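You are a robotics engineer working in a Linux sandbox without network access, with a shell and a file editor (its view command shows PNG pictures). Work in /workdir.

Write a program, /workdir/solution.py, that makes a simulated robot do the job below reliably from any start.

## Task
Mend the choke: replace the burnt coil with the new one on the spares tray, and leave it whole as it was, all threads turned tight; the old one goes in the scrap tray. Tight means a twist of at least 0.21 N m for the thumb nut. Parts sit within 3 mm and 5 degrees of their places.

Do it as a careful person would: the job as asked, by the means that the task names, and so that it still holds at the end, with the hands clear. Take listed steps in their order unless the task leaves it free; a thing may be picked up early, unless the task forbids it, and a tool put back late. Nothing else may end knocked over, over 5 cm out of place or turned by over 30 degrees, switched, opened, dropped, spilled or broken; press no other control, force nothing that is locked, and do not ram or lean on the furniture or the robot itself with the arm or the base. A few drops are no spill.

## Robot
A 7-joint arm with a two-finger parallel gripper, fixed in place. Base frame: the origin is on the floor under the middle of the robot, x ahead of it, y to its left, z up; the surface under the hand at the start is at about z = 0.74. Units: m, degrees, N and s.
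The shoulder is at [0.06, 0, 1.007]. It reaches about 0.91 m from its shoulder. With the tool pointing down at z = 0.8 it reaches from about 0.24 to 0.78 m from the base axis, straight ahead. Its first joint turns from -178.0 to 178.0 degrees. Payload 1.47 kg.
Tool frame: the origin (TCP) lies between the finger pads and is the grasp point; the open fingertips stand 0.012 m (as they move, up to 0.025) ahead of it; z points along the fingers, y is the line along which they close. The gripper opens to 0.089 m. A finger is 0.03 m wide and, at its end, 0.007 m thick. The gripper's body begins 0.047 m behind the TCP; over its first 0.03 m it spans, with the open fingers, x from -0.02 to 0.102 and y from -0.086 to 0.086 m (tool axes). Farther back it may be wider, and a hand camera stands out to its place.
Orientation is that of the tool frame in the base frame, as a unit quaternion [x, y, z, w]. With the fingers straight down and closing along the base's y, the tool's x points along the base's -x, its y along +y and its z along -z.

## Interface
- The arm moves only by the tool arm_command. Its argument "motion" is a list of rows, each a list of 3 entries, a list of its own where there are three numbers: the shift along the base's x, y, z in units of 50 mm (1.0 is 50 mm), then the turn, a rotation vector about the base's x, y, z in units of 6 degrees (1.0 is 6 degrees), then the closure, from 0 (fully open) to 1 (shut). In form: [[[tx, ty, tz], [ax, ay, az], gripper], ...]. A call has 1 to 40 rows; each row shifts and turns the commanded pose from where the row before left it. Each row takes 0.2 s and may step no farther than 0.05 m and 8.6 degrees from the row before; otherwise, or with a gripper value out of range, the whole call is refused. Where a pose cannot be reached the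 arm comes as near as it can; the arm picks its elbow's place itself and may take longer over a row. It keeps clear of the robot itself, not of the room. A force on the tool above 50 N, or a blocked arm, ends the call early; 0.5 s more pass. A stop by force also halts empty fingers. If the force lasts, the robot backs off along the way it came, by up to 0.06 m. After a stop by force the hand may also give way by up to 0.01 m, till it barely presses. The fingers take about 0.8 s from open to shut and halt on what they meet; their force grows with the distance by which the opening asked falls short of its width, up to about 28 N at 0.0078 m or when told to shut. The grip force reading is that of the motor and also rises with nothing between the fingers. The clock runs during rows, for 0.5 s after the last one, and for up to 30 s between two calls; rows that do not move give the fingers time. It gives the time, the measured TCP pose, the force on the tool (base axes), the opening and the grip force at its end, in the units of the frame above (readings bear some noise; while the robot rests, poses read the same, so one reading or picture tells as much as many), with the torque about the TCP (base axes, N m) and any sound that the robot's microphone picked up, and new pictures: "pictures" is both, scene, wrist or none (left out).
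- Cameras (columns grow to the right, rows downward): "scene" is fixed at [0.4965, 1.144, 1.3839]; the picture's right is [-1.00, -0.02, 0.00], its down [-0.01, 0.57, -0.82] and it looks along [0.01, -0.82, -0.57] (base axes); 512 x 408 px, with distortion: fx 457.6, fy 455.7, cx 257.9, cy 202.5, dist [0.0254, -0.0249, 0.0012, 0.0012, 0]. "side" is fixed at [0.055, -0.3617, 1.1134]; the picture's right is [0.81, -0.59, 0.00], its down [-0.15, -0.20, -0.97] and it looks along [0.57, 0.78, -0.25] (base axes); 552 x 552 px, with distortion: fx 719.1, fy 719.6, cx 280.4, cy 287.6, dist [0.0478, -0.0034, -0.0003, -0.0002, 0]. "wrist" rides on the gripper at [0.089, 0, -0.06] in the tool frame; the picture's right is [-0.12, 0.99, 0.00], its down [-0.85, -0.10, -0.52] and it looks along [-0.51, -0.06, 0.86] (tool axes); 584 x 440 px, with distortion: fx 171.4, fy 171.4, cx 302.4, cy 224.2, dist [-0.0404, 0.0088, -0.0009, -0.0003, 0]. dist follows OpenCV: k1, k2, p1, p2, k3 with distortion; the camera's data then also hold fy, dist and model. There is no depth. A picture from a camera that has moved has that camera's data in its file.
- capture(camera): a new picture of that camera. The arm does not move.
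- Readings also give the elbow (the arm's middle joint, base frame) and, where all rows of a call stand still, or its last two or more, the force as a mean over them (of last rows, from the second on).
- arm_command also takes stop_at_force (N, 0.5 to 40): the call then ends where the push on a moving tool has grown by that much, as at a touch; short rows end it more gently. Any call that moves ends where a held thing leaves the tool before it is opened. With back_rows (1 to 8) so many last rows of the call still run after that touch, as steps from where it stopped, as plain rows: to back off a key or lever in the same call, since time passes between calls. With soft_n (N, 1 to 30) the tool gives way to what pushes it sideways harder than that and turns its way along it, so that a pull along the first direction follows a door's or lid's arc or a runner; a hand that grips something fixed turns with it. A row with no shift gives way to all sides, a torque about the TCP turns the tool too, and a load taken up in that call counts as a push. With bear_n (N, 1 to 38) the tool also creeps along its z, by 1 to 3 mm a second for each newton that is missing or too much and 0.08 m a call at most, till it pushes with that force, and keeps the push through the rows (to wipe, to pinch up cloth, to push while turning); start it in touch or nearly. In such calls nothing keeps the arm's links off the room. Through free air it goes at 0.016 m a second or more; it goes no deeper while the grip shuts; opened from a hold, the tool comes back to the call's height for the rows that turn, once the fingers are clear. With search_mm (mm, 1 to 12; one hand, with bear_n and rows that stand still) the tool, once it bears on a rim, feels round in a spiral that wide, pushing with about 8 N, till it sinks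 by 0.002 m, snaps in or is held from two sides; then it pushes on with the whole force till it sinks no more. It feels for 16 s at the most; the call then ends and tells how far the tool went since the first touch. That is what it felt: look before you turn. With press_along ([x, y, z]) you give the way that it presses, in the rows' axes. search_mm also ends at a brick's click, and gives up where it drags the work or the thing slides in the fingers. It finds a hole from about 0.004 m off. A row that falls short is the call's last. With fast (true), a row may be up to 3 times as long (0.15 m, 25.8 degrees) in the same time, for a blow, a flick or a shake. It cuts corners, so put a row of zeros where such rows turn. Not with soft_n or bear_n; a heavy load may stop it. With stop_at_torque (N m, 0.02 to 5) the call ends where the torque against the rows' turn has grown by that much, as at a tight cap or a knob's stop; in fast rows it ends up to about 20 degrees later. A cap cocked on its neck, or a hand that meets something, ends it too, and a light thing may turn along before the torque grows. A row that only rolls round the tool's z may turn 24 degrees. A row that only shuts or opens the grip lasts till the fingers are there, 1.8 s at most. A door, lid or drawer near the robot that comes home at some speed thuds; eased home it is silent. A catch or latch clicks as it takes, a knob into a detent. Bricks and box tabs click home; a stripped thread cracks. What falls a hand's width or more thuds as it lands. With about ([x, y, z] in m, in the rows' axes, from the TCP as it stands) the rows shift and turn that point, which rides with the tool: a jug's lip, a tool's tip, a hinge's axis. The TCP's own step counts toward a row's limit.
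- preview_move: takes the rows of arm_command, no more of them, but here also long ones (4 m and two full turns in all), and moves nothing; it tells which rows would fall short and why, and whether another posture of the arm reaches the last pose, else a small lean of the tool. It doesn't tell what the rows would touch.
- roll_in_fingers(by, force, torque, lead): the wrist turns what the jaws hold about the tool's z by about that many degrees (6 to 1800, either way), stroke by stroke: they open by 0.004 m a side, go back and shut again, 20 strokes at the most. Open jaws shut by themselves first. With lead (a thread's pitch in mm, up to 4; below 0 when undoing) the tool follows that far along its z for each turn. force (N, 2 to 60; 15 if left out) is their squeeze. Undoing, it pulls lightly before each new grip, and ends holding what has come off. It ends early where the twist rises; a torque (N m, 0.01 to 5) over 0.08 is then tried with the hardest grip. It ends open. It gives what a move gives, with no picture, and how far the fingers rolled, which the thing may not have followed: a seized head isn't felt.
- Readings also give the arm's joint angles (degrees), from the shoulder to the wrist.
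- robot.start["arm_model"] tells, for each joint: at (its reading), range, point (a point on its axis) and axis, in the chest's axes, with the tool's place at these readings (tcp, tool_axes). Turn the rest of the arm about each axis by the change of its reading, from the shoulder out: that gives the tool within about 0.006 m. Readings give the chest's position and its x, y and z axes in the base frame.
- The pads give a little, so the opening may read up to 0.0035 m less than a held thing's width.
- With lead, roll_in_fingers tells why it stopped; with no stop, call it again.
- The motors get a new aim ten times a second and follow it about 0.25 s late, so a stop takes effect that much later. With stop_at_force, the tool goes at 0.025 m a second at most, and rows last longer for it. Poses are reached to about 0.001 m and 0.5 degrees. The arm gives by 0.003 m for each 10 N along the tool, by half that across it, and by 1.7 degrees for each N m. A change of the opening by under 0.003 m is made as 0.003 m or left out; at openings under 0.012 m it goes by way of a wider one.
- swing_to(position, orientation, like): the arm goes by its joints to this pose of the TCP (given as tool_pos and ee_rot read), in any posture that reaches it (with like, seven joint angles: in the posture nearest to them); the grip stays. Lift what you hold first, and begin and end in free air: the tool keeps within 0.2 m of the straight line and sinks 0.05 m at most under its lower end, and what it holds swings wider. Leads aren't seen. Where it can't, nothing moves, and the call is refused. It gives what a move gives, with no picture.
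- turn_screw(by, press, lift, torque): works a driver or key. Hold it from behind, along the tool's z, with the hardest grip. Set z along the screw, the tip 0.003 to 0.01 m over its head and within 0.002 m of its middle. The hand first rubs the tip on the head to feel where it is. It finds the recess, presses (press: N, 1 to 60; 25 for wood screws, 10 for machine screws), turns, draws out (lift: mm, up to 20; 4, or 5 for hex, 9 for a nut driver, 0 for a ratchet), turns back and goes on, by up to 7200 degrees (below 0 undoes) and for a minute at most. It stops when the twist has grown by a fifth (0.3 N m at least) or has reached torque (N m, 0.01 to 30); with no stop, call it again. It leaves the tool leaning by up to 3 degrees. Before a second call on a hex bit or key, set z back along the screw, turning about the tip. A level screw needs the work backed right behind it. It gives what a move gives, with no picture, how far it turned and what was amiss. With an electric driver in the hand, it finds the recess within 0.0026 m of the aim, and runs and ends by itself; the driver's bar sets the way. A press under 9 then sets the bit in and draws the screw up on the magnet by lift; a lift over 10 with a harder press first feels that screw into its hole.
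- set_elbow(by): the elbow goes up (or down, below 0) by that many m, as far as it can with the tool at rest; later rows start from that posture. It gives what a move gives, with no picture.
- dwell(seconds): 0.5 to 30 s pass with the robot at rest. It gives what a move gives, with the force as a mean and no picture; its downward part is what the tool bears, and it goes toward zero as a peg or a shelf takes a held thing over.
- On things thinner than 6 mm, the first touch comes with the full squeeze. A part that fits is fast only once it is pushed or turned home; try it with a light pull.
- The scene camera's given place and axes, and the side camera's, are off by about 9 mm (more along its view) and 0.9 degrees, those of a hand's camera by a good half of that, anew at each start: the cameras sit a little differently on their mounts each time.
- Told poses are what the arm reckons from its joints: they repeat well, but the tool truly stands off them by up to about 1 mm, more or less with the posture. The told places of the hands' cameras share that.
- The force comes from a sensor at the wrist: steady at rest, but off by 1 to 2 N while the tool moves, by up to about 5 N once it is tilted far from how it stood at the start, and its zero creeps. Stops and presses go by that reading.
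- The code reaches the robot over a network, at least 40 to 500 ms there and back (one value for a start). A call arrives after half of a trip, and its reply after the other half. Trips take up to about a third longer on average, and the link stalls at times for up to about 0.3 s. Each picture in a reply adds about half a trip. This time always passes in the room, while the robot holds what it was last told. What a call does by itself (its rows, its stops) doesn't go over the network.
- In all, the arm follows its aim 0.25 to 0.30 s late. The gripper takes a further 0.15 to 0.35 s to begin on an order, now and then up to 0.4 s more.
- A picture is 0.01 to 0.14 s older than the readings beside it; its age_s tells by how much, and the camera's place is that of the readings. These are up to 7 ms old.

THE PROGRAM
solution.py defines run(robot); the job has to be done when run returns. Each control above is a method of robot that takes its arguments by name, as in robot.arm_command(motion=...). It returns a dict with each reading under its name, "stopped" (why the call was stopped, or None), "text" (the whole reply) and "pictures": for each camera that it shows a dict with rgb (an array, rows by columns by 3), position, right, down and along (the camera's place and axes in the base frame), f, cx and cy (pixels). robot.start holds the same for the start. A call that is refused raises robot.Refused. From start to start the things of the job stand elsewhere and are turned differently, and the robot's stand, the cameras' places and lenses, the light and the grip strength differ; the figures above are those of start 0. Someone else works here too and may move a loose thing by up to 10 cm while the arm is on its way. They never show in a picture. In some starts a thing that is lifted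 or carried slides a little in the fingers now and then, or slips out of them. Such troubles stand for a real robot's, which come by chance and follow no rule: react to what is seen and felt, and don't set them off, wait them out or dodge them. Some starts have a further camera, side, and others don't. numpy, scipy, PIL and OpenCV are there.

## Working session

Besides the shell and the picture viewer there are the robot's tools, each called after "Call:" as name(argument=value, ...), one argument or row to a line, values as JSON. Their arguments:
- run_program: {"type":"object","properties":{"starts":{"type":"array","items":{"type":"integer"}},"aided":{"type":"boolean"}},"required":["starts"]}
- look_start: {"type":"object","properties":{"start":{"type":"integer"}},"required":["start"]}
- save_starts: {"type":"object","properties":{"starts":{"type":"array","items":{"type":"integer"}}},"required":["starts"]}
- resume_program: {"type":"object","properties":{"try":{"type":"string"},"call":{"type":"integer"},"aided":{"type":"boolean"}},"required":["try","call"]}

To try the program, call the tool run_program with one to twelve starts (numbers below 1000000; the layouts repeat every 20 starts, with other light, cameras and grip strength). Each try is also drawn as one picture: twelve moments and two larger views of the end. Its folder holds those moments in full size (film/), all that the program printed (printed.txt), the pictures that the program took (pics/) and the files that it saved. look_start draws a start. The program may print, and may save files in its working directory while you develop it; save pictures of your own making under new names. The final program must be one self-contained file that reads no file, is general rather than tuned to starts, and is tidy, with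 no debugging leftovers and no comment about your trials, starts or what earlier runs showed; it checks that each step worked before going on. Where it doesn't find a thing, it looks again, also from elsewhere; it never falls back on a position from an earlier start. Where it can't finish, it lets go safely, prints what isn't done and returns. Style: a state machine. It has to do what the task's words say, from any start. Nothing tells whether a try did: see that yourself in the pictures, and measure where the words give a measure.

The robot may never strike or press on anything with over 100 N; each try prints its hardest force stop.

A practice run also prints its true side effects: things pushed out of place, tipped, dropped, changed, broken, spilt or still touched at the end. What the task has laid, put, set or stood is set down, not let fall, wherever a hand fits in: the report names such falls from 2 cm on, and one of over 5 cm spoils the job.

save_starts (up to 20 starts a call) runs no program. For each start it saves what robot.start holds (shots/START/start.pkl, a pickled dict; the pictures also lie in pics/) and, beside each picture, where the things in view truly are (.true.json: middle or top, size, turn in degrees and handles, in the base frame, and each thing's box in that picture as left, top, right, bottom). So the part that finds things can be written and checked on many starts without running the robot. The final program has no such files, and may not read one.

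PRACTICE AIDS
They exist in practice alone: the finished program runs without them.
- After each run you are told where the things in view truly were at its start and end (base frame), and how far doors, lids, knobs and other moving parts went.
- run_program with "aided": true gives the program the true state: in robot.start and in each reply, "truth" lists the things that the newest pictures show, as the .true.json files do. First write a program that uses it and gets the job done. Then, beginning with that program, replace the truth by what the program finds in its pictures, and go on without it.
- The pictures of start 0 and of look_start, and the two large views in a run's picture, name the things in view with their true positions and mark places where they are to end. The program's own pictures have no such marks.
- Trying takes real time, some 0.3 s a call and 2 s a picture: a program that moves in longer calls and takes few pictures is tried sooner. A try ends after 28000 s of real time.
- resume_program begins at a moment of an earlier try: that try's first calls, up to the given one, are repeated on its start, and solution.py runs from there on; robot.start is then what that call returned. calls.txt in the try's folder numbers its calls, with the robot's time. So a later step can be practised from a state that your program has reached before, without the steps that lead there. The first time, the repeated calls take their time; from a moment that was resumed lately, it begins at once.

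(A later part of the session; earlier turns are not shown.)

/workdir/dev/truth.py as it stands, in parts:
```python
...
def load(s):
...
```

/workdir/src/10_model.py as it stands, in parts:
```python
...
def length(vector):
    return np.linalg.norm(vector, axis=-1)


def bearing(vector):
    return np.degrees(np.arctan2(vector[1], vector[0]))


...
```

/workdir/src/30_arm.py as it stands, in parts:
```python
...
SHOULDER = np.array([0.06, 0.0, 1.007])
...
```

View /workdir/start0/pics/000_scene.png

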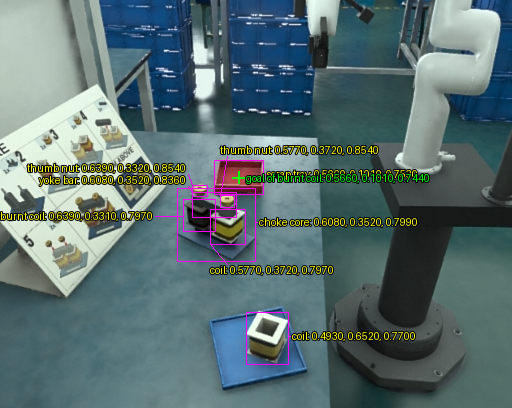

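View /workdir/start0/pics/000_side.png

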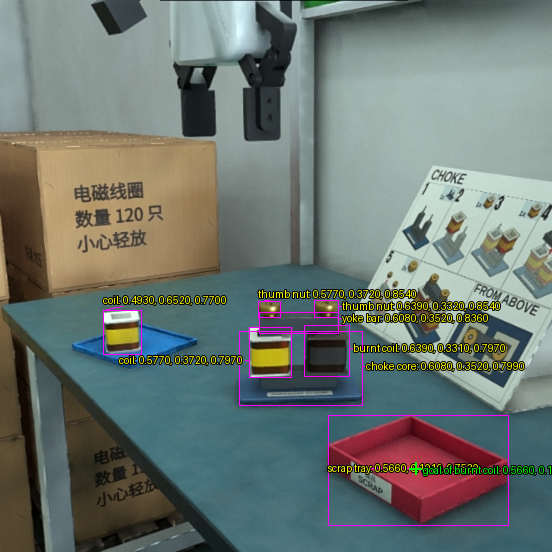

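```bash
cd /workdir && cat dev/e8.py | head -120; echo ------; cat dev/base.py; echo -----; cat dev/t1.py; echo ----; cat dev/t4.py; echo ----; cat dev/t5.py; ls runs; ls runs/012_start1; nproc
```

```text
def run(robot):
    a=A(robot)
    def do(tag,rows,**k):
        o=robot.arm_command(motion=rows,pictures='wrist',**k); rep(tag,o)
    def rep(tag,o):
        a.o=o; a.p=np.array(o['tool_pos']); a.R=Rot.from_quat(o['ee_rot']).as_matrix()
        t=things(o,'thumb nut')[-1]; c=things(o,'choke core')[0]
        print(tag,o['clock'],a.p,round(Rot.from_matrix(a.R@DOWN).as_euler('ZYX',degrees=True)[0],1),'nut',t['yaw']-c['yaw'],'core',c['centre'][:2],c['yaw'],o.get('mean force',o['wrist_force']),o['moment'][2],str(o['stopped'])[:40])
    do('up',[[Z,Z,.55],[[0,0,.05],Z,.55],[Z,Z,1]])
    do('undo',roll(a,50,1,step=5))
    for T in (.08,.12,.16,.2,.25,.3,.35,.4,.5):
        robot.arm_command(motion=[[Z,Z,.55],[Z,Z,1]])
        do(f'T{T}',roll(a,-40,1,0,step=2),stop_at_torque=T)
    do('undo',roll(a,90,1,step=5))
    o=robot.roll_in_fingers(by=200,lead=1.25,torque=.3,force=28); print({k:v for k,v in o.items() if k not in robot.start},o['stopped'])
    do('after',[[Z,Z,1]])
    for k in range(8): do('push',[[[0,.02,0],Z,1]]+[[Z,Z,1]]*3)
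------
import numpy as np, pickle, time
from scipy.spatial.transform import Rotation as Rot
np.set_printoptions(precision=4,suppress=True,linewidth=200)
DOWN=np.diag([-1.,1,-1])
def rz(a): return Rot.from_euler('z',a,degrees=True).as_matrix()
def ry(a): return Rot.from_euler('y',a,degrees=True).as_matrix()
def rx(a): return Rot.from_euler('x',a,degrees=True).as_matrix()
def down(yaw,tilt=0): return rz(yaw)@ry(-tilt)@DOWN
class A:
    def __init__(s,robot):
        s.r=robot; s.log=[]; s.take(robot.start,'start'); s.g=0. if robot.start['gripper_force']<5 else 1.
        if s.g==0: s.g=max(0,1-robot.start['grip_width']/.089)
    def take(s,o,tag,full=False):
        s.o=o; s.p=np.array(o['tool_pos']); s.R=Rot.from_quat(o['ee_rot']).as_matrix()
        if o.get('pictures'): s.log.append(dict(o,tag=tag))
        if full: print(tag,'\n',o['text'],[k for k in o])
        else: print(tag,'t',o['clock'],s.p,Rot.from_matrix(s.R@DOWN).as_euler('ZYX',degrees=True).round(2),'F',o['wrist_force'],'M',o['moment'],'w',o['grip_width'],o['gripper_force'],o['joint angles'],o['stopped'])
        return o
    def rows(s,p,R=None,g=None,step=.04,rot=8.,hold=0):
        R=s.R if R is None else R
        if g is not None: s.g=g
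        d=np.array(p)-s.p; w=np.degrees(Rot.from_matrix(R@s.R.T).as_rotvec())
        n=int(max(1,np.ceil(np.linalg.norm(d)/step),np.ceil(np.linalg.norm(w)/rot)))
        return [[(d/n/.05).tolist(),(w/n/6).tolist(),s.g]]*n+[[[0,0,0],[0,0,0],s.g]]*hold
    def go(s,p,R=None,g=None,step=.04,rot=8.,hold=0,tag='go',full=False,**k):
        rows=s.rows(p,R,g,step,rot,hold)
        while len(rows)>40:
            s.r.arm_command(motion=rows[:40]); rows=rows[40:]
        o=s.take(s.r.arm_command(motion=rows,**k),tag,full)
        print('     err mm',(s.p-p)*1000)
        return o
    def grip(s,g,n=1,tag='grip',full=False,**k):
        s.g=g
        return s.take(s.r.arm_command(motion=[[[0,0,0],[0,0,0],g]]*n,**k),tag,full)
    def save(s): pickle.dump(s.log,open('log.pkl','wb'))
def things(o,name): 
    t=o['truth']
    t=t['things'] if isinstance(t,dict) and 'things' in t else t
    return [x for x in t if x['name']==name and 'centre' in x]
Z=[0,0,0]
def show(a,*names):
    for n in names: print('   ',n,[(x['centre'],x['yaw'],x['tilt']) for x in things(a.o,n)])
def roll(a,deg,g,lead=1.25,step=23,**k):
    n=int(np.ceil(abs(deg)/step))
    return [[[0,0,lead*deg/360/n/50],[0,0,deg/n/6],g]]*n
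def G(w): return float(np.clip(1-w/.0888,0,1))
def side(a): a.log.append(dict(a.r.capture(camera='side'),tag='side'))
-----
from vis import *
ims=[]; res={}
for s in S12:
    L=logs(12,s); T=true_choke(L[0]); S=[]; out=[]
    for i in (4,5,6,7,8,9,10):
        t=time.time(); v=wview(L[i])
        b=locate(v,T,.03,(6,6,0,0,0,8,10),10)
        if b is None: out.append('NONE'); continue
        out.append('%.2f'%(edge_support(v,b))); S.append((v,b))
    b,m=calibrate(S,L[11]['tool_pos'][2]-tip_ahead(L[11]['grip_width'])); res[s]=(b.position,b.axes,b.scale,m)
    print(s,*out,((b.position-T.position)*1000).round(1),'%.1f %.3f %.3f'%(wrap(b.yaw-T.yaw),b.scale/T.scale,T.scale),m.round(1),[round(edge_support(v,b),2) for v,_ in S])
    ims.append(draw(S[-1][0],b,480))
sheet(ims[1::2],3); pickle.dump(res,open('cal12.pkl','wb'))
----
from vis import *
cal=pickle.load(open('cal12.pkl','rb')); ims=[]
for s in S12:
    L=logs(12,s); p,ax,sc,m=cal[s]; V=[wview(o,m) for o in L[1:4]]; C=Body(WHOLE,p,ax,sc)
    B=[spot(V[:3],Body(sh,p),.6,st)[0] for sh,st in ((LEAFLET,.012),(SCRAP_TRAY,.007),(SPARES_TRAY,.007))]
    t=time.time(); b=bench_top(V,B+[C]); print(s,b.yaw,b.shape.solids[0,3:5],time.time()-t)
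    b.shape.edges=rectangle(*b.shape.solids[0,3:5],0,step=8); ims.append(draw(V[1],b,360))
sheet(ims,4)
----
from vis import *
cal=pickle.load(open('cal12.pkl','rb')); ims=[]
for s in S12:
    L=logs(12,s); p,ax,sc,m=cal[s]; out=[]
    n=[x for x in things(L[0],'coil') if length(x['centre']-p)>.15][0]
    for i in (12,13):
        v=wview(L[i],m); b=locate(v,Body(GOOD_COIL,at_height(n['centre'],p[2]+.004)+[.03,.03,0],scale=sc),.12,(4,4,0,0,0,8,2))
        out.append('NONE' if b is None else '%s %.1f %.3f %.2f/%.2f'%(((b.position-n['centre'])[:2]*1000).round(1),wrap(b.yaw-n['yaw'],90),b.scale/sc,colour_match(v,b)[0],edge_support(v,b)))
    print(s,*out)
    if s in (9,14): ims.append(draw(v,b))
L=logs(2,0); S=[]
for o in L[2:11]:
    v=wview(o); S.append((v,locate(v,Body(WHOLE,np.array([.6,.36,.74])),.05,(6,6,0,0,0,8,10))))
C,m=calibrate([x for x in S if x[1]],.8458); print(C.position,C.yaw,C.scale,m); w=L[0]['white']
L=pickle.load(open('/workdir/runs/006_start0/log.pkl','rb'))
for o in L: o['white']=w
Y,G,B=(YOKE,0,82),(GOOD_COIL,-35,30),(BURNT_COIL,35,30)
F=(4,4,0,0,0,6,2)
def t(i,b,r=.1,yr=180,F=F):
    v=wview(L[i],m); t0=time.time(); f=locate(v,b,r,F,yr)
    if f is None: print(i,'NONE',[round(x[0],2) for x in search(v,b,r,.003,yr)]); f=b
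    print(i,f.position,'%.1f %.1f %.3f %.2f/%.2f %.1fs'%(f.yaw,f.tilt,f.scale,colour_match(v,f)[0],edge_support(v,f),time.time()-t0)); ims.append(draw(v,f)); return f
t(8,replace(C,shape=choke_shape([Y,G,B]))); t(19,replace(C,shape=choke_shape([G,B])))
t(3,Body(NUT,np.array([.47,.33,C.position[2]]),scale=C.scale),.03); t(16,Body(YOKE,np.array([.5,.47,C.position[2]]),scale=C.scale))
t(10,replace(C,shape=YOKE,position=C.to_world((0,0,82))),.01,5)
t(11,replace(C,shape=YOKE,position=C.to_world((0,0,82))+UP*.0458),.01,5,(3,3,3,3,3,3,0))
t(22,replace(C,shape=BURNT_COIL,position=C.to_world((35,0,30))),.01,5)
t(24,replace(C,shape=BURNT_COIL,position=C.to_world((35,0,30))+np.array(L[24]['tool_pos'])-L[22]['tool_pos']),.01,5,(3,3,3,3,3,3,0))
print(C.to_world((35,0,30)),C.to_world((35,0,30))+np.array(L[24]['tool_pos'])-L[22]['tool_pos'])
sheet(ims,5)
002_start0
003_start0
004_start0
005_start0
006_start0
007_start0
008_start0
009_start0
010_start0
011_start0
012_start1
012_start12
012_start14
012_start15
012_start17
012_start18
012_start19
012_start3
012_start5
012_start6
012_start7
012_start9
calls.txt
film
film.png
log.pkl
pics
printed.txt
solution.py
2
```

```bash
cd /workdir && cat dev/e5.py; echo -----; cat dev/e6.py; echo ----; cut -c1-210 runs/008_start0/printed.txt | grep -v "err mm" | head -70
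```

```text
def run(robot):
    a=A(robot)
    try:
        a.grip(1,3,pictures='wrist'); side(a)
        for k in range(18):
            o=a.take(robot.arm_command(motion=[[[0,0,-.02],Z,1]]+[[Z,Z,1]]*2),'dn')
            if o['wrist_force'][2]>12: break
        a.grip(1,3,pictures='wrist'); side(a); show(a,'yoke bar')
        if a.p[2]>.858:
            a.take(robot.arm_command(motion=[[Z,Z,1]]*10,bear_n=10,search_mm=3,pictures='wrist'),'search',full=True)
        if a.p[2]>.858: return
        a.grip(G(.05)); a.go([.608,.352,.92]); a.go([.4702,.3307,.92],down(-123)); a.go([.4702,.3307,.79],down(-123)); a.go([.4702,.3307,.768],down(-123),step=.005)
        a.grip(1); a.go([.47,.33,.92]); a.go([.639,.3315,.92],down(-123),pictures='wrist',hold=2); show(a,'thumb nut')
        for dx in (3,2,1.5,1,-3,-2,-1.5,-1,0):
            a.go([.639+dx/1000,.3315,.892],down(-123),tag='up',pictures='wrist'); show(a,'thumb nut')
            a.go([.639+dx/1000,.3315,.874],down(-123),step=.001,stop_at_force=3,tag=f'dx{dx}')
            a.grip(1,3)
        side(a)
        a.take(robot.arm_command(motion=roll(a,120,1,0)),'rev')
        for i in range(8):
            o=a.take(robot.arm_command(motion=roll(a,-299,1,step=23 if i<5 else 8),stop_at_torque=.15,pictures='wrist'),'end'); show(a,'thumb nut')
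            if o['stopped']: break
            a.take(robot.arm_command(motion=[[Z,Z,.55]]+roll(a,299,.55,0)),'back'); a.grip(1)
        print(o['text'])
        a.grip(1,3)
        for i in range(10):
            a.take(robot.arm_command(motion=roll(a,-2,1,0,step=1)+[[Z,Z,1]]*2,pictures='wrist'),'small'); show(a,'thumb nut','choke core')
    finally: a.save()
-----
def run(robot):
    a=A(robot)
    try:
        for dx,dy in ((2,0),(0,2),(-1.5,-1.5),(0,0)):
            a.go([.639+dx/1000,.331+dy/1000,.888],down(-123),tag='up',pictures='wrist',hold=2); show(a,'thumb nut')
            o=a.take(robot.arm_command(motion=[[Z,Z,1]]*10,bear_n=4,search_mm=3,pictures='wrist'),f'search {dx} {dy}')
            print({k:v for k,v in o.items() if k not in robot.start})
            show(a,'thumb nut')
            if dx or dy: a.go(a.p*[1,1,0]+[0,0,.89],step=.002,tag='lift')
        side(a)
        if a.p[2]>.881: return
        for i in range(8):
            o=a.take(robot.arm_command(motion=roll(a,-299 if i else -180,1,step=23 if i<5 else 8),stop_at_torque=.15,pictures='wrist'),'end'); show(a,'thumb nut')
            if o['stopped']: break
            a.take(robot.arm_command(motion=[[Z,Z,.55]]+roll(a,299,.55,0)),'back'); a.grip(1)
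        a.grip(1,3)
        for i in range(10):
            o=a.take(robot.arm_command(motion=roll(a,-2,1,0,step=1)+[[Z,Z,1]]*2,pictures='wrist'),'small'); show(a,'thumb nut')
        show(a,'choke core')
    finally: a.save()
----
start t 281.6 [0.6073 0.3513 0.8703] [146.9   -0.33   0.1 ] F [-0.1, 0.5, -3.6] M [-0.05, 0.04, 0.0] w 0.0272 27.5 [67.4, 57.6, -60.8, 71.3, 49.2, 77.7, 42.6] stopped in row 13: the force on the tool changed by
grip t 282.8 [0.6074 0.3517 0.8713] [146.9   -0.36  -0.01] F [-0.2, 0.7, -3.5] M [-0.04, 0.02, -0.01] w 0.0272 27.8 [67.5, 57.6, -60.9, 71.3, 49.2, 77.7, 42.6] None
dn t 284.1 [0.6076 0.3514 0.8696] [146.9   -0.36  -0.01] F [-0.1, 0.6, -3.5] M [-0.05, 0.02, -0.01] w 0.0272 28.3 [67.5, 57.6, -60.8, 71.3, 49.2, 77.5, 42.6] None
dn t 285.3 [0.6076 0.3514 0.8693] [146.9   -0.25  -0.04] F [0.1, 0.4, -3.5] M [-0.03, 0.05, -0.01] w 0.0272 27.3 [67.5, 57.6, -60.8, 71.4, 49.3, 77.5, 42.6] None
dn t 286.5 [0.6075 0.3516 0.8679] [146.9   -0.25  -0.04] F [0.1, 0.4, -3.6] M [-0.05, 0.06, -0.01] w 0.0272 27.9 [67.5, 57.7, -60.7, 71.5, 49.3, 77.3, 42.5] None
dn t 287.7 [0.6074 0.3516 0.8666] [146.9   -0.25  -0.04] F [0.0, 0.6, -3.4] M [-0.09, 0.04, -0.01] w 0.0272 27.7 [67.5, 57.8, -60.6, 71.6, 49.3, 77.2, 42.5] None
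dn t 288.9 [0.6074 0.3517 0.8664] [146.9   -0.25  -0.04] F [0.1, 0.5, -3.6] M [-0.06, 0.04, -0.01] w 0.0272 27.4 [67.5, 57.8, -60.6, 71.6, 49.4, 77.2, 42.5] None
dn t 290.1 [0.6072 0.3514 0.8648] [146.9   -0.25  -0.04] F [0.3, 0.4, -3.5] M [-0.05, 0.07, 0.0] w 0.0272 27.8 [67.5, 57.9, -60.5, 71.7, 49.4, 77.0, 42.5] None
dn t 291.3 [0.6073 0.3517 0.8633] [146.9   -0.25  -0.04] F [0.0, 0.3, -3.4] M [-0.04, 0.02, 0.0] w 0.0272 28.4 [67.5, 58.0, -60.5, 71.8, 49.4, 76.8, 42.4] None
dn t 292.5 [0.6073 0.3517 0.8631] [146.9   -0.25  -0.04] F [0.2, 0.3, -3.4] M [-0.04, 0.07, -0.01] w 0.0272 27.8 [67.5, 58.0, -60.5, 71.8, 49.5, 76.8, 42.4] None
dn t 293.7 [0.6074 0.3516 0.8619] [146.9   -0.25  -0.04] F [0.0, 0.3, -3.5] M [-0.05, 0.01, -0.01] w 0.0272 27.4 [67.5, 58.1, -60.4, 71.9, 49.5, 76.7, 42.4] None
dn t 294.9 [0.6074 0.3515 0.8606] [146.9   -0.25  -0.04] F [0.2, 0.5, -3.5] M [-0.07, 0.06, -0.01] w 0.0272 27.4 [67.5, 58.1, -60.3, 71.9, 49.5, 76.5, 42.4] None
dn t 296.1 [0.6074 0.3516 0.8604] [146.9   -0.25  -0.04] F [0.1, 0.5, -3.6] M [-0.07, 0.04, -0.01] w 0.0272 27.2 [67.5, 58.1, -60.3, 72.0, 49.5, 76.5, 42.4] None
dn t 297.3 [0.6073 0.3516 0.8591] [146.9   -0.25  -0.04] F [0.0, 0.3, -3.6] M [-0.04, 0.03, 0.0] w 0.0272 27.6 [67.5, 58.2, -60.2, 72.0, 49.6, 76.3, 42.3] None
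dn t 298.4 [0.6074 0.3517 0.8577] [146.9   -0.25  -0.04] F [0.3, 0.5, -3.5] M [-0.07, 0.05, -0.01] w 0.0272 28.2 [67.5, 58.3, -60.1, 72.1, 49.6, 76.2, 42.3] None
dn t 299.6 [0.6074 0.3517 0.8565] [146.9   -0.25  -0.04] F [0.2, 0.4, -3.5] M [-0.05, 0.05, 0.0] w 0.0272 28.1 [67.5, 58.4, -60.1, 72.2, 49.7, 76.1, 42.3] None
dn t 300.8 [0.6074 0.3518 0.8566] [146.9   -0.25  -0.04] F [0.2, 0.4, -3.5] M [-0.06, 0.04, -0.02] w 0.0272 28.1 [67.5, 58.3, -60.1, 72.2, 49.7, 76.1, 42.3] None
dn t 302.0 [0.6074 0.352  0.8554] [146.9   -0.25  -0.04] F [0.1, 0.5, -3.6] M [-0.06, 0.03, -0.01] w 0.0272 27.8 [67.5, 58.4, -60.0, 72.3, 49.7, 75.9, 42.3] None
dn t 303.2 [0.6076 0.3519 0.8544] [146.9   -0.25  -0.04] F [0.2, 0.6, -2.7] M [-0.07, 0.01, 0.01] w 0.0272 28.0 [67.6, 58.5, -60.0, 72.4, 49.7, 75.7, 42.2] None
dn t 304.4 [0.6077 0.352  0.8543] [146.9   -0.11   0.03] F [-0.4, 1.0, -0.9] M [-0.14, -0.05, 0.0] w 0.0272 28.4 [67.6, 58.5, -60.0, 72.4, 49.7, 75.7, 42.3] None
grip t 305.6 [0.6076 0.3519 0.8543] [146.9   -0.11   0.03] F [-0.4, 0.7, -0.4] M [-0.15, -0.01, -0.04] w 0.0272 28.0 [67.6, 58.5, -60.0, 72.3, 49.7, 75.7, 42.3] None
    yoke bar [([0.609, 0.352, 0.836], -33.0, 0)]
grip t 307.0 [0.6074 0.3519 0.8534] [146.9   -0.11   0.03] F [0.2, 0.3, 0.1] M [-0.05, 0.05, -0.01] w 0.0501 0.0 [67.5, 58.6, -59.9, 72.4, 49.7, 75.6, 42.3] None
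go t 308.0 [0.608  0.3509 0.9188] [146.76  -0.11   0.03] F [0.1, 0.3, -0.9] M [-0.04, 0.04, -0.01] w 0.0501 0.1 [65.7, 54.2, -60.9, 66.8, 45.7, 82.6, 44.8] None
go t 311.0 [0.47   0.3309 0.9209] [-122.77   -0.05    0.1 ] F [0.0, 0.3, 0.2] M [-0.05, 0.03, -0.02] w 0.0501 0.1 [93.3, 25.3, -62.3, 107.1, 25.0, 62.9, -35.8] None
go t 312.4 [0.471  0.33   0.7905] [-122.87    0.16   -0.3 ] F [0.3, 0.3, 0.3] M [-0.05, 0.05, -0.01] w 0.0501 0.1 [84.1, 36.9, -49.7, 112.8, 38.4, 48.3, -44.2] None
go t 314.1 [0.4691 0.3304 0.7669] [-123.18   -0.05    0.1 ] F [0.1, 0.4, -0.1] M [-0.04, 0.03, -0.01] w 0.0501 0.0 [83.5, 39.9, -48.2, 113.0, 41.6, 46.0, -45.5] None
grip t 316.0 [0.4692 0.3307 0.7673] [-123.18   -0.05    0.1 ] F [-0.1, 0.3, 0.2] M [-0.04, 0.02, -0.01] w 0.0293 28.1 [83.5, 39.9, -48.2, 113.0, 41.5, 46.1, -45.4] None
go t 317.4 [0.47   0.3304 0.9204] [-123.18   -0.05    0.1 ] F [0.3, 0.5, -0.8] M [-0.07, 0.05, -0.02] w 0.0293 27.7 [93.7, 25.4, -62.7, 107.3, 25.3, 62.8, -35.5] None
go t 319.4 [0.6393 0.3311 0.9199] [-123.18    0.05   -0.1 ] F [0.1, 0.3, -0.7] M [-0.04, 0.03, -0.01] w 0.0293 28.0 [54.3, 52.2, -47.5, 60.1, 36.3, 80.9, -42.8] None
    thumb nut [([0.501, 0.261, 0.748], -48.0, 0), ([0.64, 0.332, 0.901], -70.0, 0)]
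up t 320.4 [0.6426 0.3315 0.8914] [-122.77   -0.01    0.26] F [0.3, 0.2, -0.9] M [-0.03, 0.06, -0.01] w 0.0293 27.9 [54.5, 53.6, -46.4, 62.3, 36.6, 77.3, -43.8] None
    thumb nut [([0.501, 0.261, 0.748], -48.0, 0), ([0.643, 0.332, 0.873], -69.0, 0)]
dx3 t 323.0 [0.6426 0.332  0.885 ] [-122.77    0.1     0.05] F [0.0, 0.3, 0.5] M [-0.08, 0.04, -0.02] w 0.0293 27.4 [54.6, 53.9, -46.0, 62.9, 36.6, 76.5, -43.9] stopped in row 10: the force on the tool changed 
grip t 324.2 [0.6426 0.332  0.885 ] [-122.77    0.1     0.05] F [0.0, 0.3, 0.1] M [-0.06, 0.05, -0.01] w 0.0293 27.2 [54.6, 53.9, -46.0, 62.9, 36.6, 76.4, -43.9] None
up t 325.0 [0.6407 0.3303 0.8911] [-123.18   -0.35   -0.32] F [0.5, 0.0, -0.7] M [-0.01, 0.07, -0.01] w 0.0293 27.8 [54.3, 53.4, -45.9, 62.3, 36.3, 77.8, -43.2] None
    thumb nut [([0.501, 0.261, 0.748], -48.0, 0), ([0.641, 0.331, 0.873], -70.0, 1)]
dx2 t 327.8 [0.6404 0.3319 0.8842] [-123.18   -0.05    0.1 ] F [-0.5, 0.0, 0.0] M [-0.06, 0.07, -0.01] w 0.0293 27.7 [54.9, 53.5, -45.8, 63.7, 36.3, 76.1, -43.4] stopped in row 11: the force on the tool changed
grip t 329.0 [0.6405 0.3319 0.8844] [-123.18   -0.05    0.1 ] F [-0.2, 0.2, -0.2] M [-0.06, 0.08, -0.02] w 0.0293 27.9 [54.9, 53.4, -45.8, 63.7, 36.3, 76.1, -43.4] None
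up t 329.8 [0.6407 0.3312 0.8917] [-123.18    0.15    0.21] F [0.3, 0.3, -0.6] M [-0.04, 0.05, -0.02] w 0.0293 27.9 [54.7, 53.0, -45.8, 63.2, 35.9, 76.9, -43.2] None
    thumb nut [([0.501, 0.261, 0.748], -48.0, 0), ([0.641, 0.332, 0.873], -70.0, 0)]
dx1.5 t 332.7 [0.6401 0.3312 0.8836] [-122.77   -0.05    0.1 ] F [-0.7, 0.0, -0.2] M [-0.06, 0.05, -0.01] w 0.0293 28.2 [54.7, 53.2, -45.3, 64.0, 35.9, 75.8, -43.8] stopped in row 11: the force on the tool chan
grip t 333.9 [0.6404 0.3312 0.8841] [-122.77    0.1     0.05] F [-0.3, 0.1, -0.4] M [-0.04, 0.05, -0.02] w 0.0293 27.7 [54.7, 53.2, -45.4, 64.0, 35.9, 75.8, -43.8] None
up t 334.8 [0.6406 0.3314 0.8923] [-123.18   -0.15   -0.21] F [0.5, 0.3, -0.6] M [-0.04, 0.08, -0.01] w 0.0293 28.0 [54.0, 53.1, -45.2, 62.4, 35.7, 77.5, -43.0] None
    thumb nut [([0.501, 0.261, 0.748], -48.0, 0), ([0.641, 0.332, 0.874], -70.0, 1)]
dx1 t 337.8 [0.6397 0.3315 0.883 ] [-123.13   -0.25   -0.26] F [-0.4, -0.1, -0.4] M [-0.09, 0.05, 0.0] w 0.0293 27.8 [54.2, 53.4, -44.8, 63.4, 35.7, 76.3, -43.2] stopped in row 12: the force on the tool changed
grip t 338.9 [0.6399 0.3317 0.8834] [-123.13   -0.15   -0.21] F [-0.1, 0.1, -0.3] M [-0.08, 0.05, 0.0] w 0.0293 27.6 [54.2, 53.3, -44.8, 63.4, 35.7, 76.3, -43.2] None
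up t 339.7 [0.6361 0.3315 0.8912] [-122.61    0.15    0.21] F [0.4, 0.4, -0.5] M [-0.06, 0.07, -0.01] w 0.0293 27.8 [55.4, 51.8, -45.3, 65.2, 35.1, 75.8, -43.6] None
    thumb nut [([0.501, 0.261, 0.748], -48.0, 0), ([0.636, 0.332, 0.873], -69.0, 0)]
dx-3 t 342.8 [0.6377 0.331  0.883 ] [-122.61    0.15    0.21] F [1.2, 0.1, 0.5] M [-0.03, 0.02, -0.01] w 0.0293 28.4 [55.2, 52.3, -44.8, 65.6, 35.2, 74.8, -43.8] stopped in row 12: the force on the tool changed
grip t 343.9 [0.6367 0.3318 0.8841] [-122.61    0.09    0.31] F [1.7, -0.6, 0.4] M [-0.08, 0.02, -0.02] w 0.0293 28.0 [55.4, 52.1, -44.9, 65.7, 35.1, 74.8, -43.7] None
up t 344.7 [0.6361 0.3311 0.8908] [-123.13   -0.15   -0.21] F [0.2, 0.4, -0.8] M [-0.07, 0.04, -0.02] w 0.0293 27.6 [54.8, 52.0, -44.8, 64.5, 34.9, 76.4, -42.9] None
    thumb nut [([0.501, 0.261, 0.748], -48.0, 0), ([0.636, 0.332, 0.872], -70.0, 1)]
dx-2 t 348.0 [0.6385 0.3306 0.8789] [-123.13    0.31   -0.09] F [0.9, 0.3, 0.4] M [-0.08, 0.03, -0.01] w 0.0293 28.4 [54.7, 52.5, -44.2, 65.6, 35.3, 74.4, -43.4] stopped in row 13: the force on the tool changed
grip t 349.2 [0.6384 0.3306 0.8789] [-123.18    0.26    0.01] F [2.8, 0.0, -0.1] M [-0.08, 0.02, 0.01] w 0.0293 27.7 [54.8, 52.5, -44.2, 65.7, 35.3, 74.3, -43.4] None
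up t 349.9 [0.6367 0.3344 0.8964] [-122.77    0.3     0.16] F [-0.3, 0.9, 2.0] M [-0.1, 0.0, -0.02] w 0.0293 27.5 [54.7, 51.6, -44.3, 64.0, 34.4, 76.3, -42.7] None
    thumb nut [([0.501, 0.261, 0.748], -48.0, 0), ([0.637, 0.335, 0.878], -69.0, 1)]
dx-1.5 t 352.7 [0.637  0.332  0.8847] [-122.87   -0.1    -0.05] F [0.1, 0.5, 0.5] M [-0.09, 0.03, -0.01] w 0.0293 27.6 [54.5, 52.2, -43.9, 64.7, 34.5, 75.5, -42.9] stopped in row 11: the force on the tool chang
grip t 353.9 [0.637  0.332  0.8847] [-122.87   -0.1    -0.05] F [0.2, 0.3, 0.2] M [-0.06, 0.05, -0.01] w 0.0293 27.9 [54.5, 52.2, -43.9, 64.7, 34.5, 75.5, -42.9] None
up t 354.6 [0.6376 0.3304 0.8914] [-123.38   -0.2    -0.11] F [0.1, 0.3, -0.7] M [-0.04, 0.04, -0.02] w 0.0293 28.2 [54.1, 51.9, -43.9, 64.0, 34.2, 76.4, -42.4] None
    thumb nut [([0.501, 0.261, 0.748], -48.0, 0), ([0.638, 0.331, 0.873], -70.0, 0)]
dx-1 t 357.5 [0.6382 0.3319 0.8845] [-122.87   -0.1    -0.05] F [0.2, 0.3, 0.6] M [-0.06, 0.05, -0.01] w 0.0293 28.1 [54.1, 52.3, -43.4, 64.3, 34.2, 75.5, -42.8] stopped in row 11: the force on the tool changed
grip t 358.7 [0.6382 0.3319 0.8845] [-122.87   -0.1    -0.05] F [0.1, 0.3, 0.3] M [-0.06, 0.04, -0.01] w 0.0293 27.9 [54.1, 52.3, -43.5, 64.3, 34.2, 75.5, -42.8] None
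up t 359.4 [0.6389 0.3316 0.8918] [-123.03   -0.1    -0.05] F [0.3, 0.5, -0.7] M [-0.06, 0.06, -0.01] w 0.0293 28.5 [53.7, 52.1, -43.4, 63.3, 33.9, 76.5, -42.5] None
    thumb nut [([0.501, 0.261, 0.748], -48.0, 0), ([0.639, 0.332, 0.873], -70.0, 0)]
dx0 t 362.3 [0.639  0.331  0.8846] [-122.87   -0.1    -0.05] F [-0.3, 0.4, 0.5] M [-0.06, 0.04, -0.02] w 0.0293 27.7 [53.7, 52.3, -43.0, 64.1, 33.9, 75.5, -42.7] stopped in row 11: the force on the tool changed
grip t 363.5 [0.6391 0.3311 0.8846] [-122.87   -0.1    -0.05] F [0.0, 0.2, 0.2] M [-0.06, 0.05, -0.01] w 0.0293 28.2 [53.8, 52.3, -43.1, 64.1, 33.9, 75.5, -42.7] None
rev t 365.4 [0.6387 0.3317 0.8844] [-3.09  0.34 -0.01] F [-0.1, 0.5, 0.0] M [-0.05, 0.03, -0.02] w 0.0293 28.0 [42.8, 46.7, -21.9, 65.2, 16.8, 71.3, -155.1] None
end t 368.6 [0.6386 0.3317 0.8847] [58.    0.47 -0.13] F [0.8, 0.7, 2.4] M [-0.04, 0.07, 0.0] w 0.0293 28.4 [61.5, 61.9, -64.6, 62.2, 53.0, 83.6, 130.0] None
    thumb nut [([0.501, 0.261, 0.748], -48.0, 0), ([0.639, 0.333, 0.866], 111.0, 0)]
```

```bash
cd /workdir && python3 - <<'E'
import pickle,json
L=pickle.load(open('runs/012_start1/log.pkl','rb'))
o=L[0]
print([k for k in o])
print(json.dumps(o['truth'])[:3500])
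print(L[5]['text'])
E
```

```text
['stopped', 'text', 'clock', 'tool_pos', 'ee_rot', 'wrist_force', 'moment', 'grip_width', 'gripper_force', 'joint angles', 'elbow', 'chest position', 'chest axes', 'truth', 'pictures', 'arm_model', 'tag', 'n']
[{"name": "choke core", "centre": [0.453, 0.541, 0.793], "size": [0.16, 0.09, 0.12], "yaw": -156.0, "tilt": 0, "foot_top_z": [0.733, 0.853]}, {"name": "coil", "centre": [0.417, 0.762, 0.763], "size": [0.053, 0.053, 0.051], "yaw": 136.0, "tilt": 0, "foot_top_z": [0.737, 0.789]}, {"name": "coil", "centre": [0.419, 0.526, 0.791], "size": [0.053, 0.053, 0.051], "yaw": -156.0, "tilt": 1, "foot_top_z": [0.765, 0.817]}, {"name": "yoke bar", "centre": [0.454, 0.541, 0.83], "size": [0.103, 0.028, 0.019], "yaw": -156.0, "tilt": 0, "foot_top_z": [0.821, 0.84]}, {"name": "thumb nut", "centre": [0.488, 0.557, 0.848], "size": [0.03, 0.028, 0.016], "yaw": -156.0, "tilt": 0, "foot_top_z": [0.84, 0.856]}, {"name": "thumb nut", "centre": [0.419, 0.526, 0.848], "size": [0.03, 0.028, 0.016], "yaw": -156.0, "tilt": 0, "foot_top_z": [0.84, 0.856]}, {"name": "burnt coil", "centre": [0.488, 0.557, 0.791], "size": [0.053, 0.053, 0.051], "yaw": -156.0, "tilt": 1, "foot_top_z": [0.765, 0.817]}, {"name": "scrap tray", "top": [0.359, 0.345, 0.737], "size": [0.118, 0.121], "yaw": -165.0}, {"name": "scrap tray", "centre": [0.359, 0.345, 0.747], "size": [0.13, 0.134, 0.028], "yaw": -165.0, "tilt": 0, "foot_top_z": [0.733, 0.761]}, {"name": "leaflet", "centre": [0.675, 0.299, 0.87], "size": [0.435, 0.199, 0.275], "yaw": -98.0, "tilt": 0, "foot_top_z": [0.733, 1.008]}]
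taken
```

```bash
cd /workdir && cat dev/truth.py; cd dev; python3 - <<'E'
from vis import *
import json,glob
for s in range(20):
    T={}
    for f in glob.glob(f'/workdir/shots/{s}/pics/*.true.json'):
        t=json.load(open(f)); t=t['things'] if isinstance(t,dict) else t
        for x in t:
            if 'centre' in x: T[(x['name'],tuple(x['centre']))]=x
    def g(n): return [x for (k,_),x in T.items() if k==n]
    c=np.array(g('choke core')[0]['centre']); sp=[np.array(x['centre']) for x in g('coil') if length(x['centre']-c)>.1]
    tr=[np.array(x['centre']) for x in g('scrap tray')]
    f=lambda p:'%.2f@%4.0f'%(length((p-SHOULDER)[:2]),bearing(p-SHOULDER))
    print(s,'choke',f(c),'spare',*map(f,sp),'tray',*map(f,tr),'d',*['%.2f'%length((p-c)[:2]) for p in sp+tr])
E
```

```text
import json,pickle,numpy as np
def load(s):
    d=pickle.load(open(f'/workdir/shots/{s}/start.pkl','rb'))
    T=[]
    for c in d['pictures']:
        for o in json.load(open(f'/workdir/shots/{s}/pics/000_{c}.true.json'))['things']:
            o={k:v for k,v in o.items() if k!='box'}
            if o not in T: T.append(o)
    R={}
    for o in T:
        n=o['name']
        if 'top' in o: n+=' top'
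        if n=='coil' and o['tilt']==0 and o['centre'][2]<0.785: n='new'
        R.setdefault(n,[]).append(o)
    return d,R
0 choke 0.65@  33 spare 0.78@  56 tray 0.52@  11 d 0.32 0.25
1 choke 0.67@  54 spare 0.84@  65 tray 0.46@  49 d 0.22 0.22
2 choke 0.55@  42 spare 0.82@  51 tray d 0.29
3 choke 0.60@  -3 spare 0.82@   8 tray 0.47@ -52 d 0.26 0.46
4 choke 0.54@  46 spare 0.75@  58 tray 0.36@  12 d 0.24 0.32
5 choke 0.49@  28 spare 0.78@  53 tray 0.52@   4 d 0.40 0.20
6 choke 0.66@   2 spare 0.83@  12 tray d 0.21
7 choke 0.50@ -56 spare 0.73@ -31 tray d 0.35
8 choke 0.64@  44 spare 0.75@  55 tray d 0.17
9 choke 0.53@  63 spare 0.66@  96 tray 0.50@  30 d 0.36 0.29
10 choke 0.58@  38 spare 0.78@  48 tray d 0.23
11 choke 0.61@  32 spare 0.67@  50 tray 0.39@  26 d 0.21 0.22
12 choke 0.59@  64 spare 0.66@  85 tray 0.51@  49 d 0.24 0.17
13 choke 0.61@  39 spare 0.84@  63 tray d 0.38
14 choke 0.63@  43 spare 0.79@  55 tray 0.46@  16 d 0.21 0.30
15 choke 0.52@  56 spare 0.86@  63 tray 0.41@  23 d 0.35 0.28
16 choke 0.64@  40 spare 0.81@  53 tray d 0.24
17 choke 0.55@  35 spare 0.84@  51 tray 0.43@  11 d 0.34 0.23
18 choke 0.64@  49 spare 0.80@  58 tray 0.45@  39 d 0.20 0.22
19 choke 0.56@  66 spare 0.69@  93 tray d 0.32
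```

```bash
cd /workdir && cut -c1-200 runs/009_start0/printed.txt | grep -v "err mm" | head -40; cut -c1-220 runs/007_start0/printed.txt | grep -v "err mm" | head -24
```

```text
start t 319.4 [0.6393 0.331  0.9199] [-123.18    0.05   -0.1 ] F [0.1, 0.3, -0.7] M [-0.04, 0.03, -0.01] w 0.0293 27.6 [54.3, 52.2, -47.5, 60.1, 36.3, 80.9, -42.8] None
up t 320.7 [0.6408 0.3307 0.8882] [-122.61   -0.06    0.1 ] F [0.3, 0.4, -0.5] M [-0.06, 0.05, -0.01] w 0.0293 28.1 [54.9, 53.4, -46.3, 63.3, 36.6, 76.7, -44.0] None
    thumb nut [([0.501, 0.261, 0.748], -48.0, 0), ([0.641, 0.332, 0.869], -69.0, 0)]
search 2 0 t 324.4 [0.639  0.3308 0.8787] [-122.77   -0.1    -0.05] F [0.2, 0.3, 0.2] M [-0.06, 0.04, -0.02] w 0.0293 28.4 [55.1, 53.6, -45.7, 64.5, 36.5, 75.6, -44.1] stopped in row 10: it sank and b
{'the tool went since the first touch': [-0.0021, -0.0002, -0.0058], 'stopped in row 10': 'it sank and bears again, or is held from two sides; the commanded pose is now the measured one'}
    thumb nut [([0.501, 0.261, 0.748], -48.0, 0), ([0.639, 0.332, 0.86], -70.0, 0)]
lift t 326.2 [0.6393 0.3308 0.8902] [-122.61   -0.1    -0.06] F [0.2, 0.4, -0.7] M [-0.05, 0.04, -0.01] w 0.0293 27.7 [54.6, 53.0, -45.7, 63.3, 36.0, 77.0, -43.8] None
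up t 327.4 [0.6384 0.3327 0.8876] [-123.18   -0.1    -0.05] F [0.2, 0.2, -0.4] M [-0.03, 0.03, -0.01] w 0.0293 27.8 [54.9, 53.2, -45.7, 63.4, 36.1, 76.7, -43.1] None
    thumb nut [([0.501, 0.261, 0.748], -48.0, 0), ([0.639, 0.333, 0.869], -70.0, 0)]
search 0 2 t 333.7 [0.6393 0.3311 0.8784] [-123.54   -0.57    0.09] F [0.2, -0.3, 0.8] M [-0.02, 0.0, 0.02] w 0.0293 28.1 [54.6, 53.7, -45.0, 63.8, 35.6, 75.9, -42.6] stopped in row 10: it sank and be
{'the tool went since the first touch': [0.0001, -0.0005, -0.0039], 'stopped in row 10': 'it sank and bears again, or is held from two sides; the commanded pose is now the measured one'}
    thumb nut [([0.501, 0.261, 0.748], -48.0, 0), ([0.639, 0.332, 0.86], -70.0, 0)]
lift t 335.5 [0.6394 0.3315 0.8903] [-123.54   -0.72    0.13] F [0.4, 0.6, -0.6] M [-0.08, 0.07, -0.02] w 0.0293 28.1 [54.1, 53.2, -45.0, 62.3, 35.0, 77.5, -42.1] None
up t 336.7 [0.6372 0.3289 0.8872] [-122.77    0.2     0.11] F [0.3, 0.4, -0.7] M [-0.06, 0.05, -0.01] w 0.0293 27.8 [55.3, 51.8, -45.1, 65.9, 35.2, 75.1, -43.8] None
    thumb nut [([0.501, 0.261, 0.748], -48.0, 0), ([0.637, 0.329, 0.869], -70.0, 1)]
search -1.5 -1.5 t 341.0 [0.6385 0.3306 0.8782] [-122.77    0.2     0.11] F [1.1, 0.3, 0.5] M [-0.07, 0.03, -0.01] w 0.0293 27.7 [54.8, 52.6, -44.3, 65.6, 35.2, 74.3, -43.6] stopped in row 10: it sank
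{'the tool went since the first touch': [0.0014, 0.0018, -0.0058], 'stopped in row 10': 'it sank and bears again, or is held from two sides; the commanded pose is now the measured one'}
    thumb nut [([0.501, 0.261, 0.748], -48.0, 0), ([0.639, 0.331, 0.86], -70.0, 0)]
lift t 342.8 [0.6389 0.3304 0.8902] [-122.77    0.2     0.11] F [0.2, 0.3, -0.6] M [-0.05, 0.04, -0.02] w 0.0293 27.6 [54.5, 52.0, -44.3, 64.5, 34.6, 75.7, -43.2] None
up t 344.0 [0.6391 0.3318 0.8875] [-122.77    0.2     0.11] F [0.2, 0.4, -0.5] M [-0.06, 0.04, -0.02] w 0.0293 28.0 [54.5, 52.2, -44.2, 64.5, 34.7, 75.5, -43.2] None
    thumb nut [([0.501, 0.261, 0.748], -48.0, 0), ([0.639, 0.333, 0.87], -70.0, 0)]
search 0 0 t 355.1 [0.6387 0.3307 0.878 ] [-122.36    0.47   -0.14] F [0.4, 0.1, 0.3] M [-0.02, -0.01, -0.01] w 0.0293 27.9 [54.0, 51.7, -42.5, 66.1, 34.0, 73.5, -43.7] stopped in row 10: it sank and 
{'the tool went since the first touch': [0.0, -0.0001, -0.0001], 'stopped in row 10': 'it sank and bears again, or is held from two sides; the commanded pose is now the measured one'}
    thumb nut [([0.501, 0.261, 0.748], -48.0, 0), ([0.639, 0.332, 0.86], -70.0, 0)]
end t 357.4 [0.6386 0.3304 0.8776] [57.64  0.57 -0.08] F [0.3, 0.2, 0.0] M [-0.05, 0.05, -0.01] w 0.0293 27.7 [61.9, 62.9, -65.6, 62.7, 54.2, 83.5, 129.7] None
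    thumb nut [([0.501, 0.261, 0.748], -48.0, 0), ([0.639, 0.332, 0.86], 110.0, 0)]
back t 361.4 [0.6385 0.3306 0.8772] [-3.44  0.34 -0.12] F [0.2, 0.6, 0.2] M [-0.08, 0.05, -0.01] w 0.0404 0.0 [43.5, 47.2, -23.1, 65.8, 17.8, 70.6, -155.4] None
grip t 362.6 [0.6385 0.3306 0.8771] [-3.55  0.34 -0.13] F [0.3, 1.1, 0.1] M [-0.09, 0.03, 0.0] w 0.0289 27.2 [43.6, 47.2, -23.1, 65.8, 17.8, 70.6, -155.3] None
end t 365.9 [0.6388 0.3304 0.8765] [57.23  0.51  0.02] F [0.5, 0.0, 0.6] M [-0.04, 0.05, 0.02] w 0.0283 27.7 [62.0, 63.0, -65.6, 62.9, 54.4, 83.3, 129.9] None
    thumb nut [([0.501, 0.261, 0.748], -48.0, 0), ([0.639, 0.332, 0.859], 170.0, 0)]
back t 369.7 [0.6387 0.3308 0.8763] [-3.21  0.45 -0.13] F [0.3, 0.4, -0.1] M [-0.05, 0.05, -0.01] w 0.0396 0.0 [43.8, 47.5, -23.6, 65.6, 18.4, 70.8, -155.8] None
grip t 370.9 [0.6388 0.3307 0.8763] [-3.21  0.45 -0.13] F [0.4, 0.4, -0.1] M [-0.07, 0.07, 0.01] w 0.0289 27.9 [43.8, 47.6, -23.6, 65.5, 18.4, 70.9, -155.8] None
end t 374.1 [0.6388 0.3305 0.8756] [57.49  0.57 -0.08] F [0.4, 0.6, 2.3] M [-0.07, 0.08, -0.01] w 0.0289 28.0 [62.0, 63.4, -66.1, 62.7, 54.9, 83.6, 129.7] None
    thumb nut [([0.501, 0.261, 0.748], -48.0, 0), ([0.639, 0.332, 0.858], -129.0, 0)]
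back t 378.1 [0.6388 0.3305 0.8752] [-3.21  0.34 -0.12] F [0.3, 0.3, -0.1] M [-0.05, 0.06, 0.0] w 0.0396 0.1 [44.0, 47.6, -24.0, 65.7, 18.7, 70.6, -156.0] None
grip t 379.9 [0.6388 0.3305 0.8752] [-3.32  0.34 -0.12] F [0.2, 0.4, 0.0] M [-0.02, 0.03, 0.0] w 0.0293 28.1 [44.0, 47.7, -24.1, 65.7, 18.7, 70.7, -155.9] None
end t 383.1 [0.6388 0.3307 0.8743] [57.49  0.31 -0.09] F [0.0, 0.0, 2.3] M [-0.01, 0.09, 0.0] w 0.0293 27.6 [62.0, 62.8, -65.1, 63.3, 54.1, 82.7, 129.8] None
    thumb nut [([0.501, 0.261, 0.748], -48.0, 0), ([0.639, 0.332, 0.856], -68.0, 0)]
back t 387.1 [0.6389 0.3307 0.874 ] [-3.21  0.34 -0.24] F [0.2, 0.4, 0.1] M [-0.06, 0.04, 0.0] w 0.0404 0.0 [43.8, 47.7, -23.6, 65.6, 18.4, 70.6, -155.8] None
grip t 388.3 [0.6391 0.3306 0.8731] [-3.32  0.34 -0.24] F [0.3, 0.3, 0.1] M [-0.05, 0.05, -0.01] w 0.0289 27.9 [43.8, 47.8, -23.7, 65.7, 18.5, 70.5, -155.8] None
start t 257.4 [0.6392 0.3325 0.9311] [147.37  -0.05   0.25] F [0.3, 0.1, -3.9] M [-0.01, 0.07, -0.01] w 0.0524 27.3 [57.7, 57.6, -60.7, 56.3, 47.3, 87.6, 43.8] None
go t 258.8 [0.6391 0.3304 0.8897] [146.76  -0.07  -0.22] F [0.2, 0.3, -3.7] M [-0.04, 0.04, -0.01] w 0.0524 27.4 [60.7, 59.6, -61.5, 63.0, 50.1, 82.0, 41.7] None
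go t 263.4 [0.6386 0.3313 0.8381] [146.76   0.32   0.26] F [-0.7, -2.6, -3.6] M [-0.08, -0.01, -0.08] w 0.0524 28.2 [61.5, 62.4, -58.9, 66.6, 51.0, 76.3, 40.9] stopped in row 20: the force on the tool changed by as much 
    burnt coil [([0.639, 0.332, 0.809], -33.0, 1)]
grip t 264.9 [0.6389 0.3328 0.8386] [147.23   0.08  -0.14] F [0.1, 0.1, 0.0] M [-0.01, 0.03, -0.01] w 0.0888 0.1 [61.4, 62.3, -58.7, 66.6, 51.1, 76.1, 40.4] None
go t 266.1 [0.6388 0.3316 0.9199] [147.12   0.08  -0.14] F [0.2, 0.3, -0.2] M [-0.04, 0.04, -0.01] w 0.0888 0.0 [58.8, 57.0, -59.5, 59.5, 46.5, 84.7, 43.4] None
go t 268.4 [0.5005 0.4705 0.9198] [147.12   0.08  -0.14] F [0.3, 0.1, 0.1] M [-0.02, 0.05, -0.01] w 0.0888 0.0 [82.4, 54.0, -63.3, 69.6, 46.7, 82.1, 57.6] None
go t 270.4 [0.4994 0.4704 0.8001] [147.12   0.22  -0.06] F [0.4, 0.1, 0.0] M [-0.01, 0.07, -0.02] w 0.0549 0.1 [83.5, 61.7, -58.5, 77.3, 53.1, 69.6, 53.9] None
go t 272.4 [0.4995 0.4698 0.7679] [146.65   0.11  -0.03] F [0.1, 0.1, 0.1] M [-0.01, 0.03, -0.01] w 0.0549 0.0 [82.7, 64.0, -56.2, 77.9, 54.4, 66.5, 53.8] None
grip t 274.4 [0.4993 0.4694 0.7682] [146.76   0.08  -0.14] F [-0.8, 0.8, 0.1] M [0.0, -0.01, -0.01] w 0.0272 27.5 [82.8, 63.9, -56.2, 78.1, 54.4, 66.4, 53.6] None
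go t 275.7 [0.5005 0.47   0.918 ] [146.65   0.07   0.22] F [-0.3, 0.6, -4.2] M [-0.07, 0.0, 0.0] w 0.0272 27.6 [81.9, 53.7, -62.3, 69.5, 46.0, 81.9, 58.3] None
go t 277.2 [0.6084 0.3525 0.921 ] [147.26   0.22  -0.06] F [0.7, 0.4, -3.8] M [-0.04, 0.08, -0.01] w 0.0272 27.2 [66.0, 54.4, -61.5, 66.6, 46.0, 82.6, 44.4] None
go t 278.4 [0.6078 0.3516 0.8895] [146.9   -0.25  -0.04] F [0.2, 0.5, -3.6] M [-0.07, 0.04, -0.01] w 0.0272 27.5 [67.2, 56.8, -62.0, 69.6, 48.8, 80.0, 43.1] None
go t 281.6 [0.6073 0.3512 0.8702] [146.9   -0.33   0.1 ] F [-0.1, 0.5, -3.6] M [-0.05, 0.04, 0.0] w 0.0272 27.3 [67.4, 57.6, -60.8, 71.3, 49.2, 77.7, 42.6] stopped in row 13: the force on the tool changed by as much as w
    yoke bar [([0.609, 0.351, 0.852], -33.0, 0)]
```

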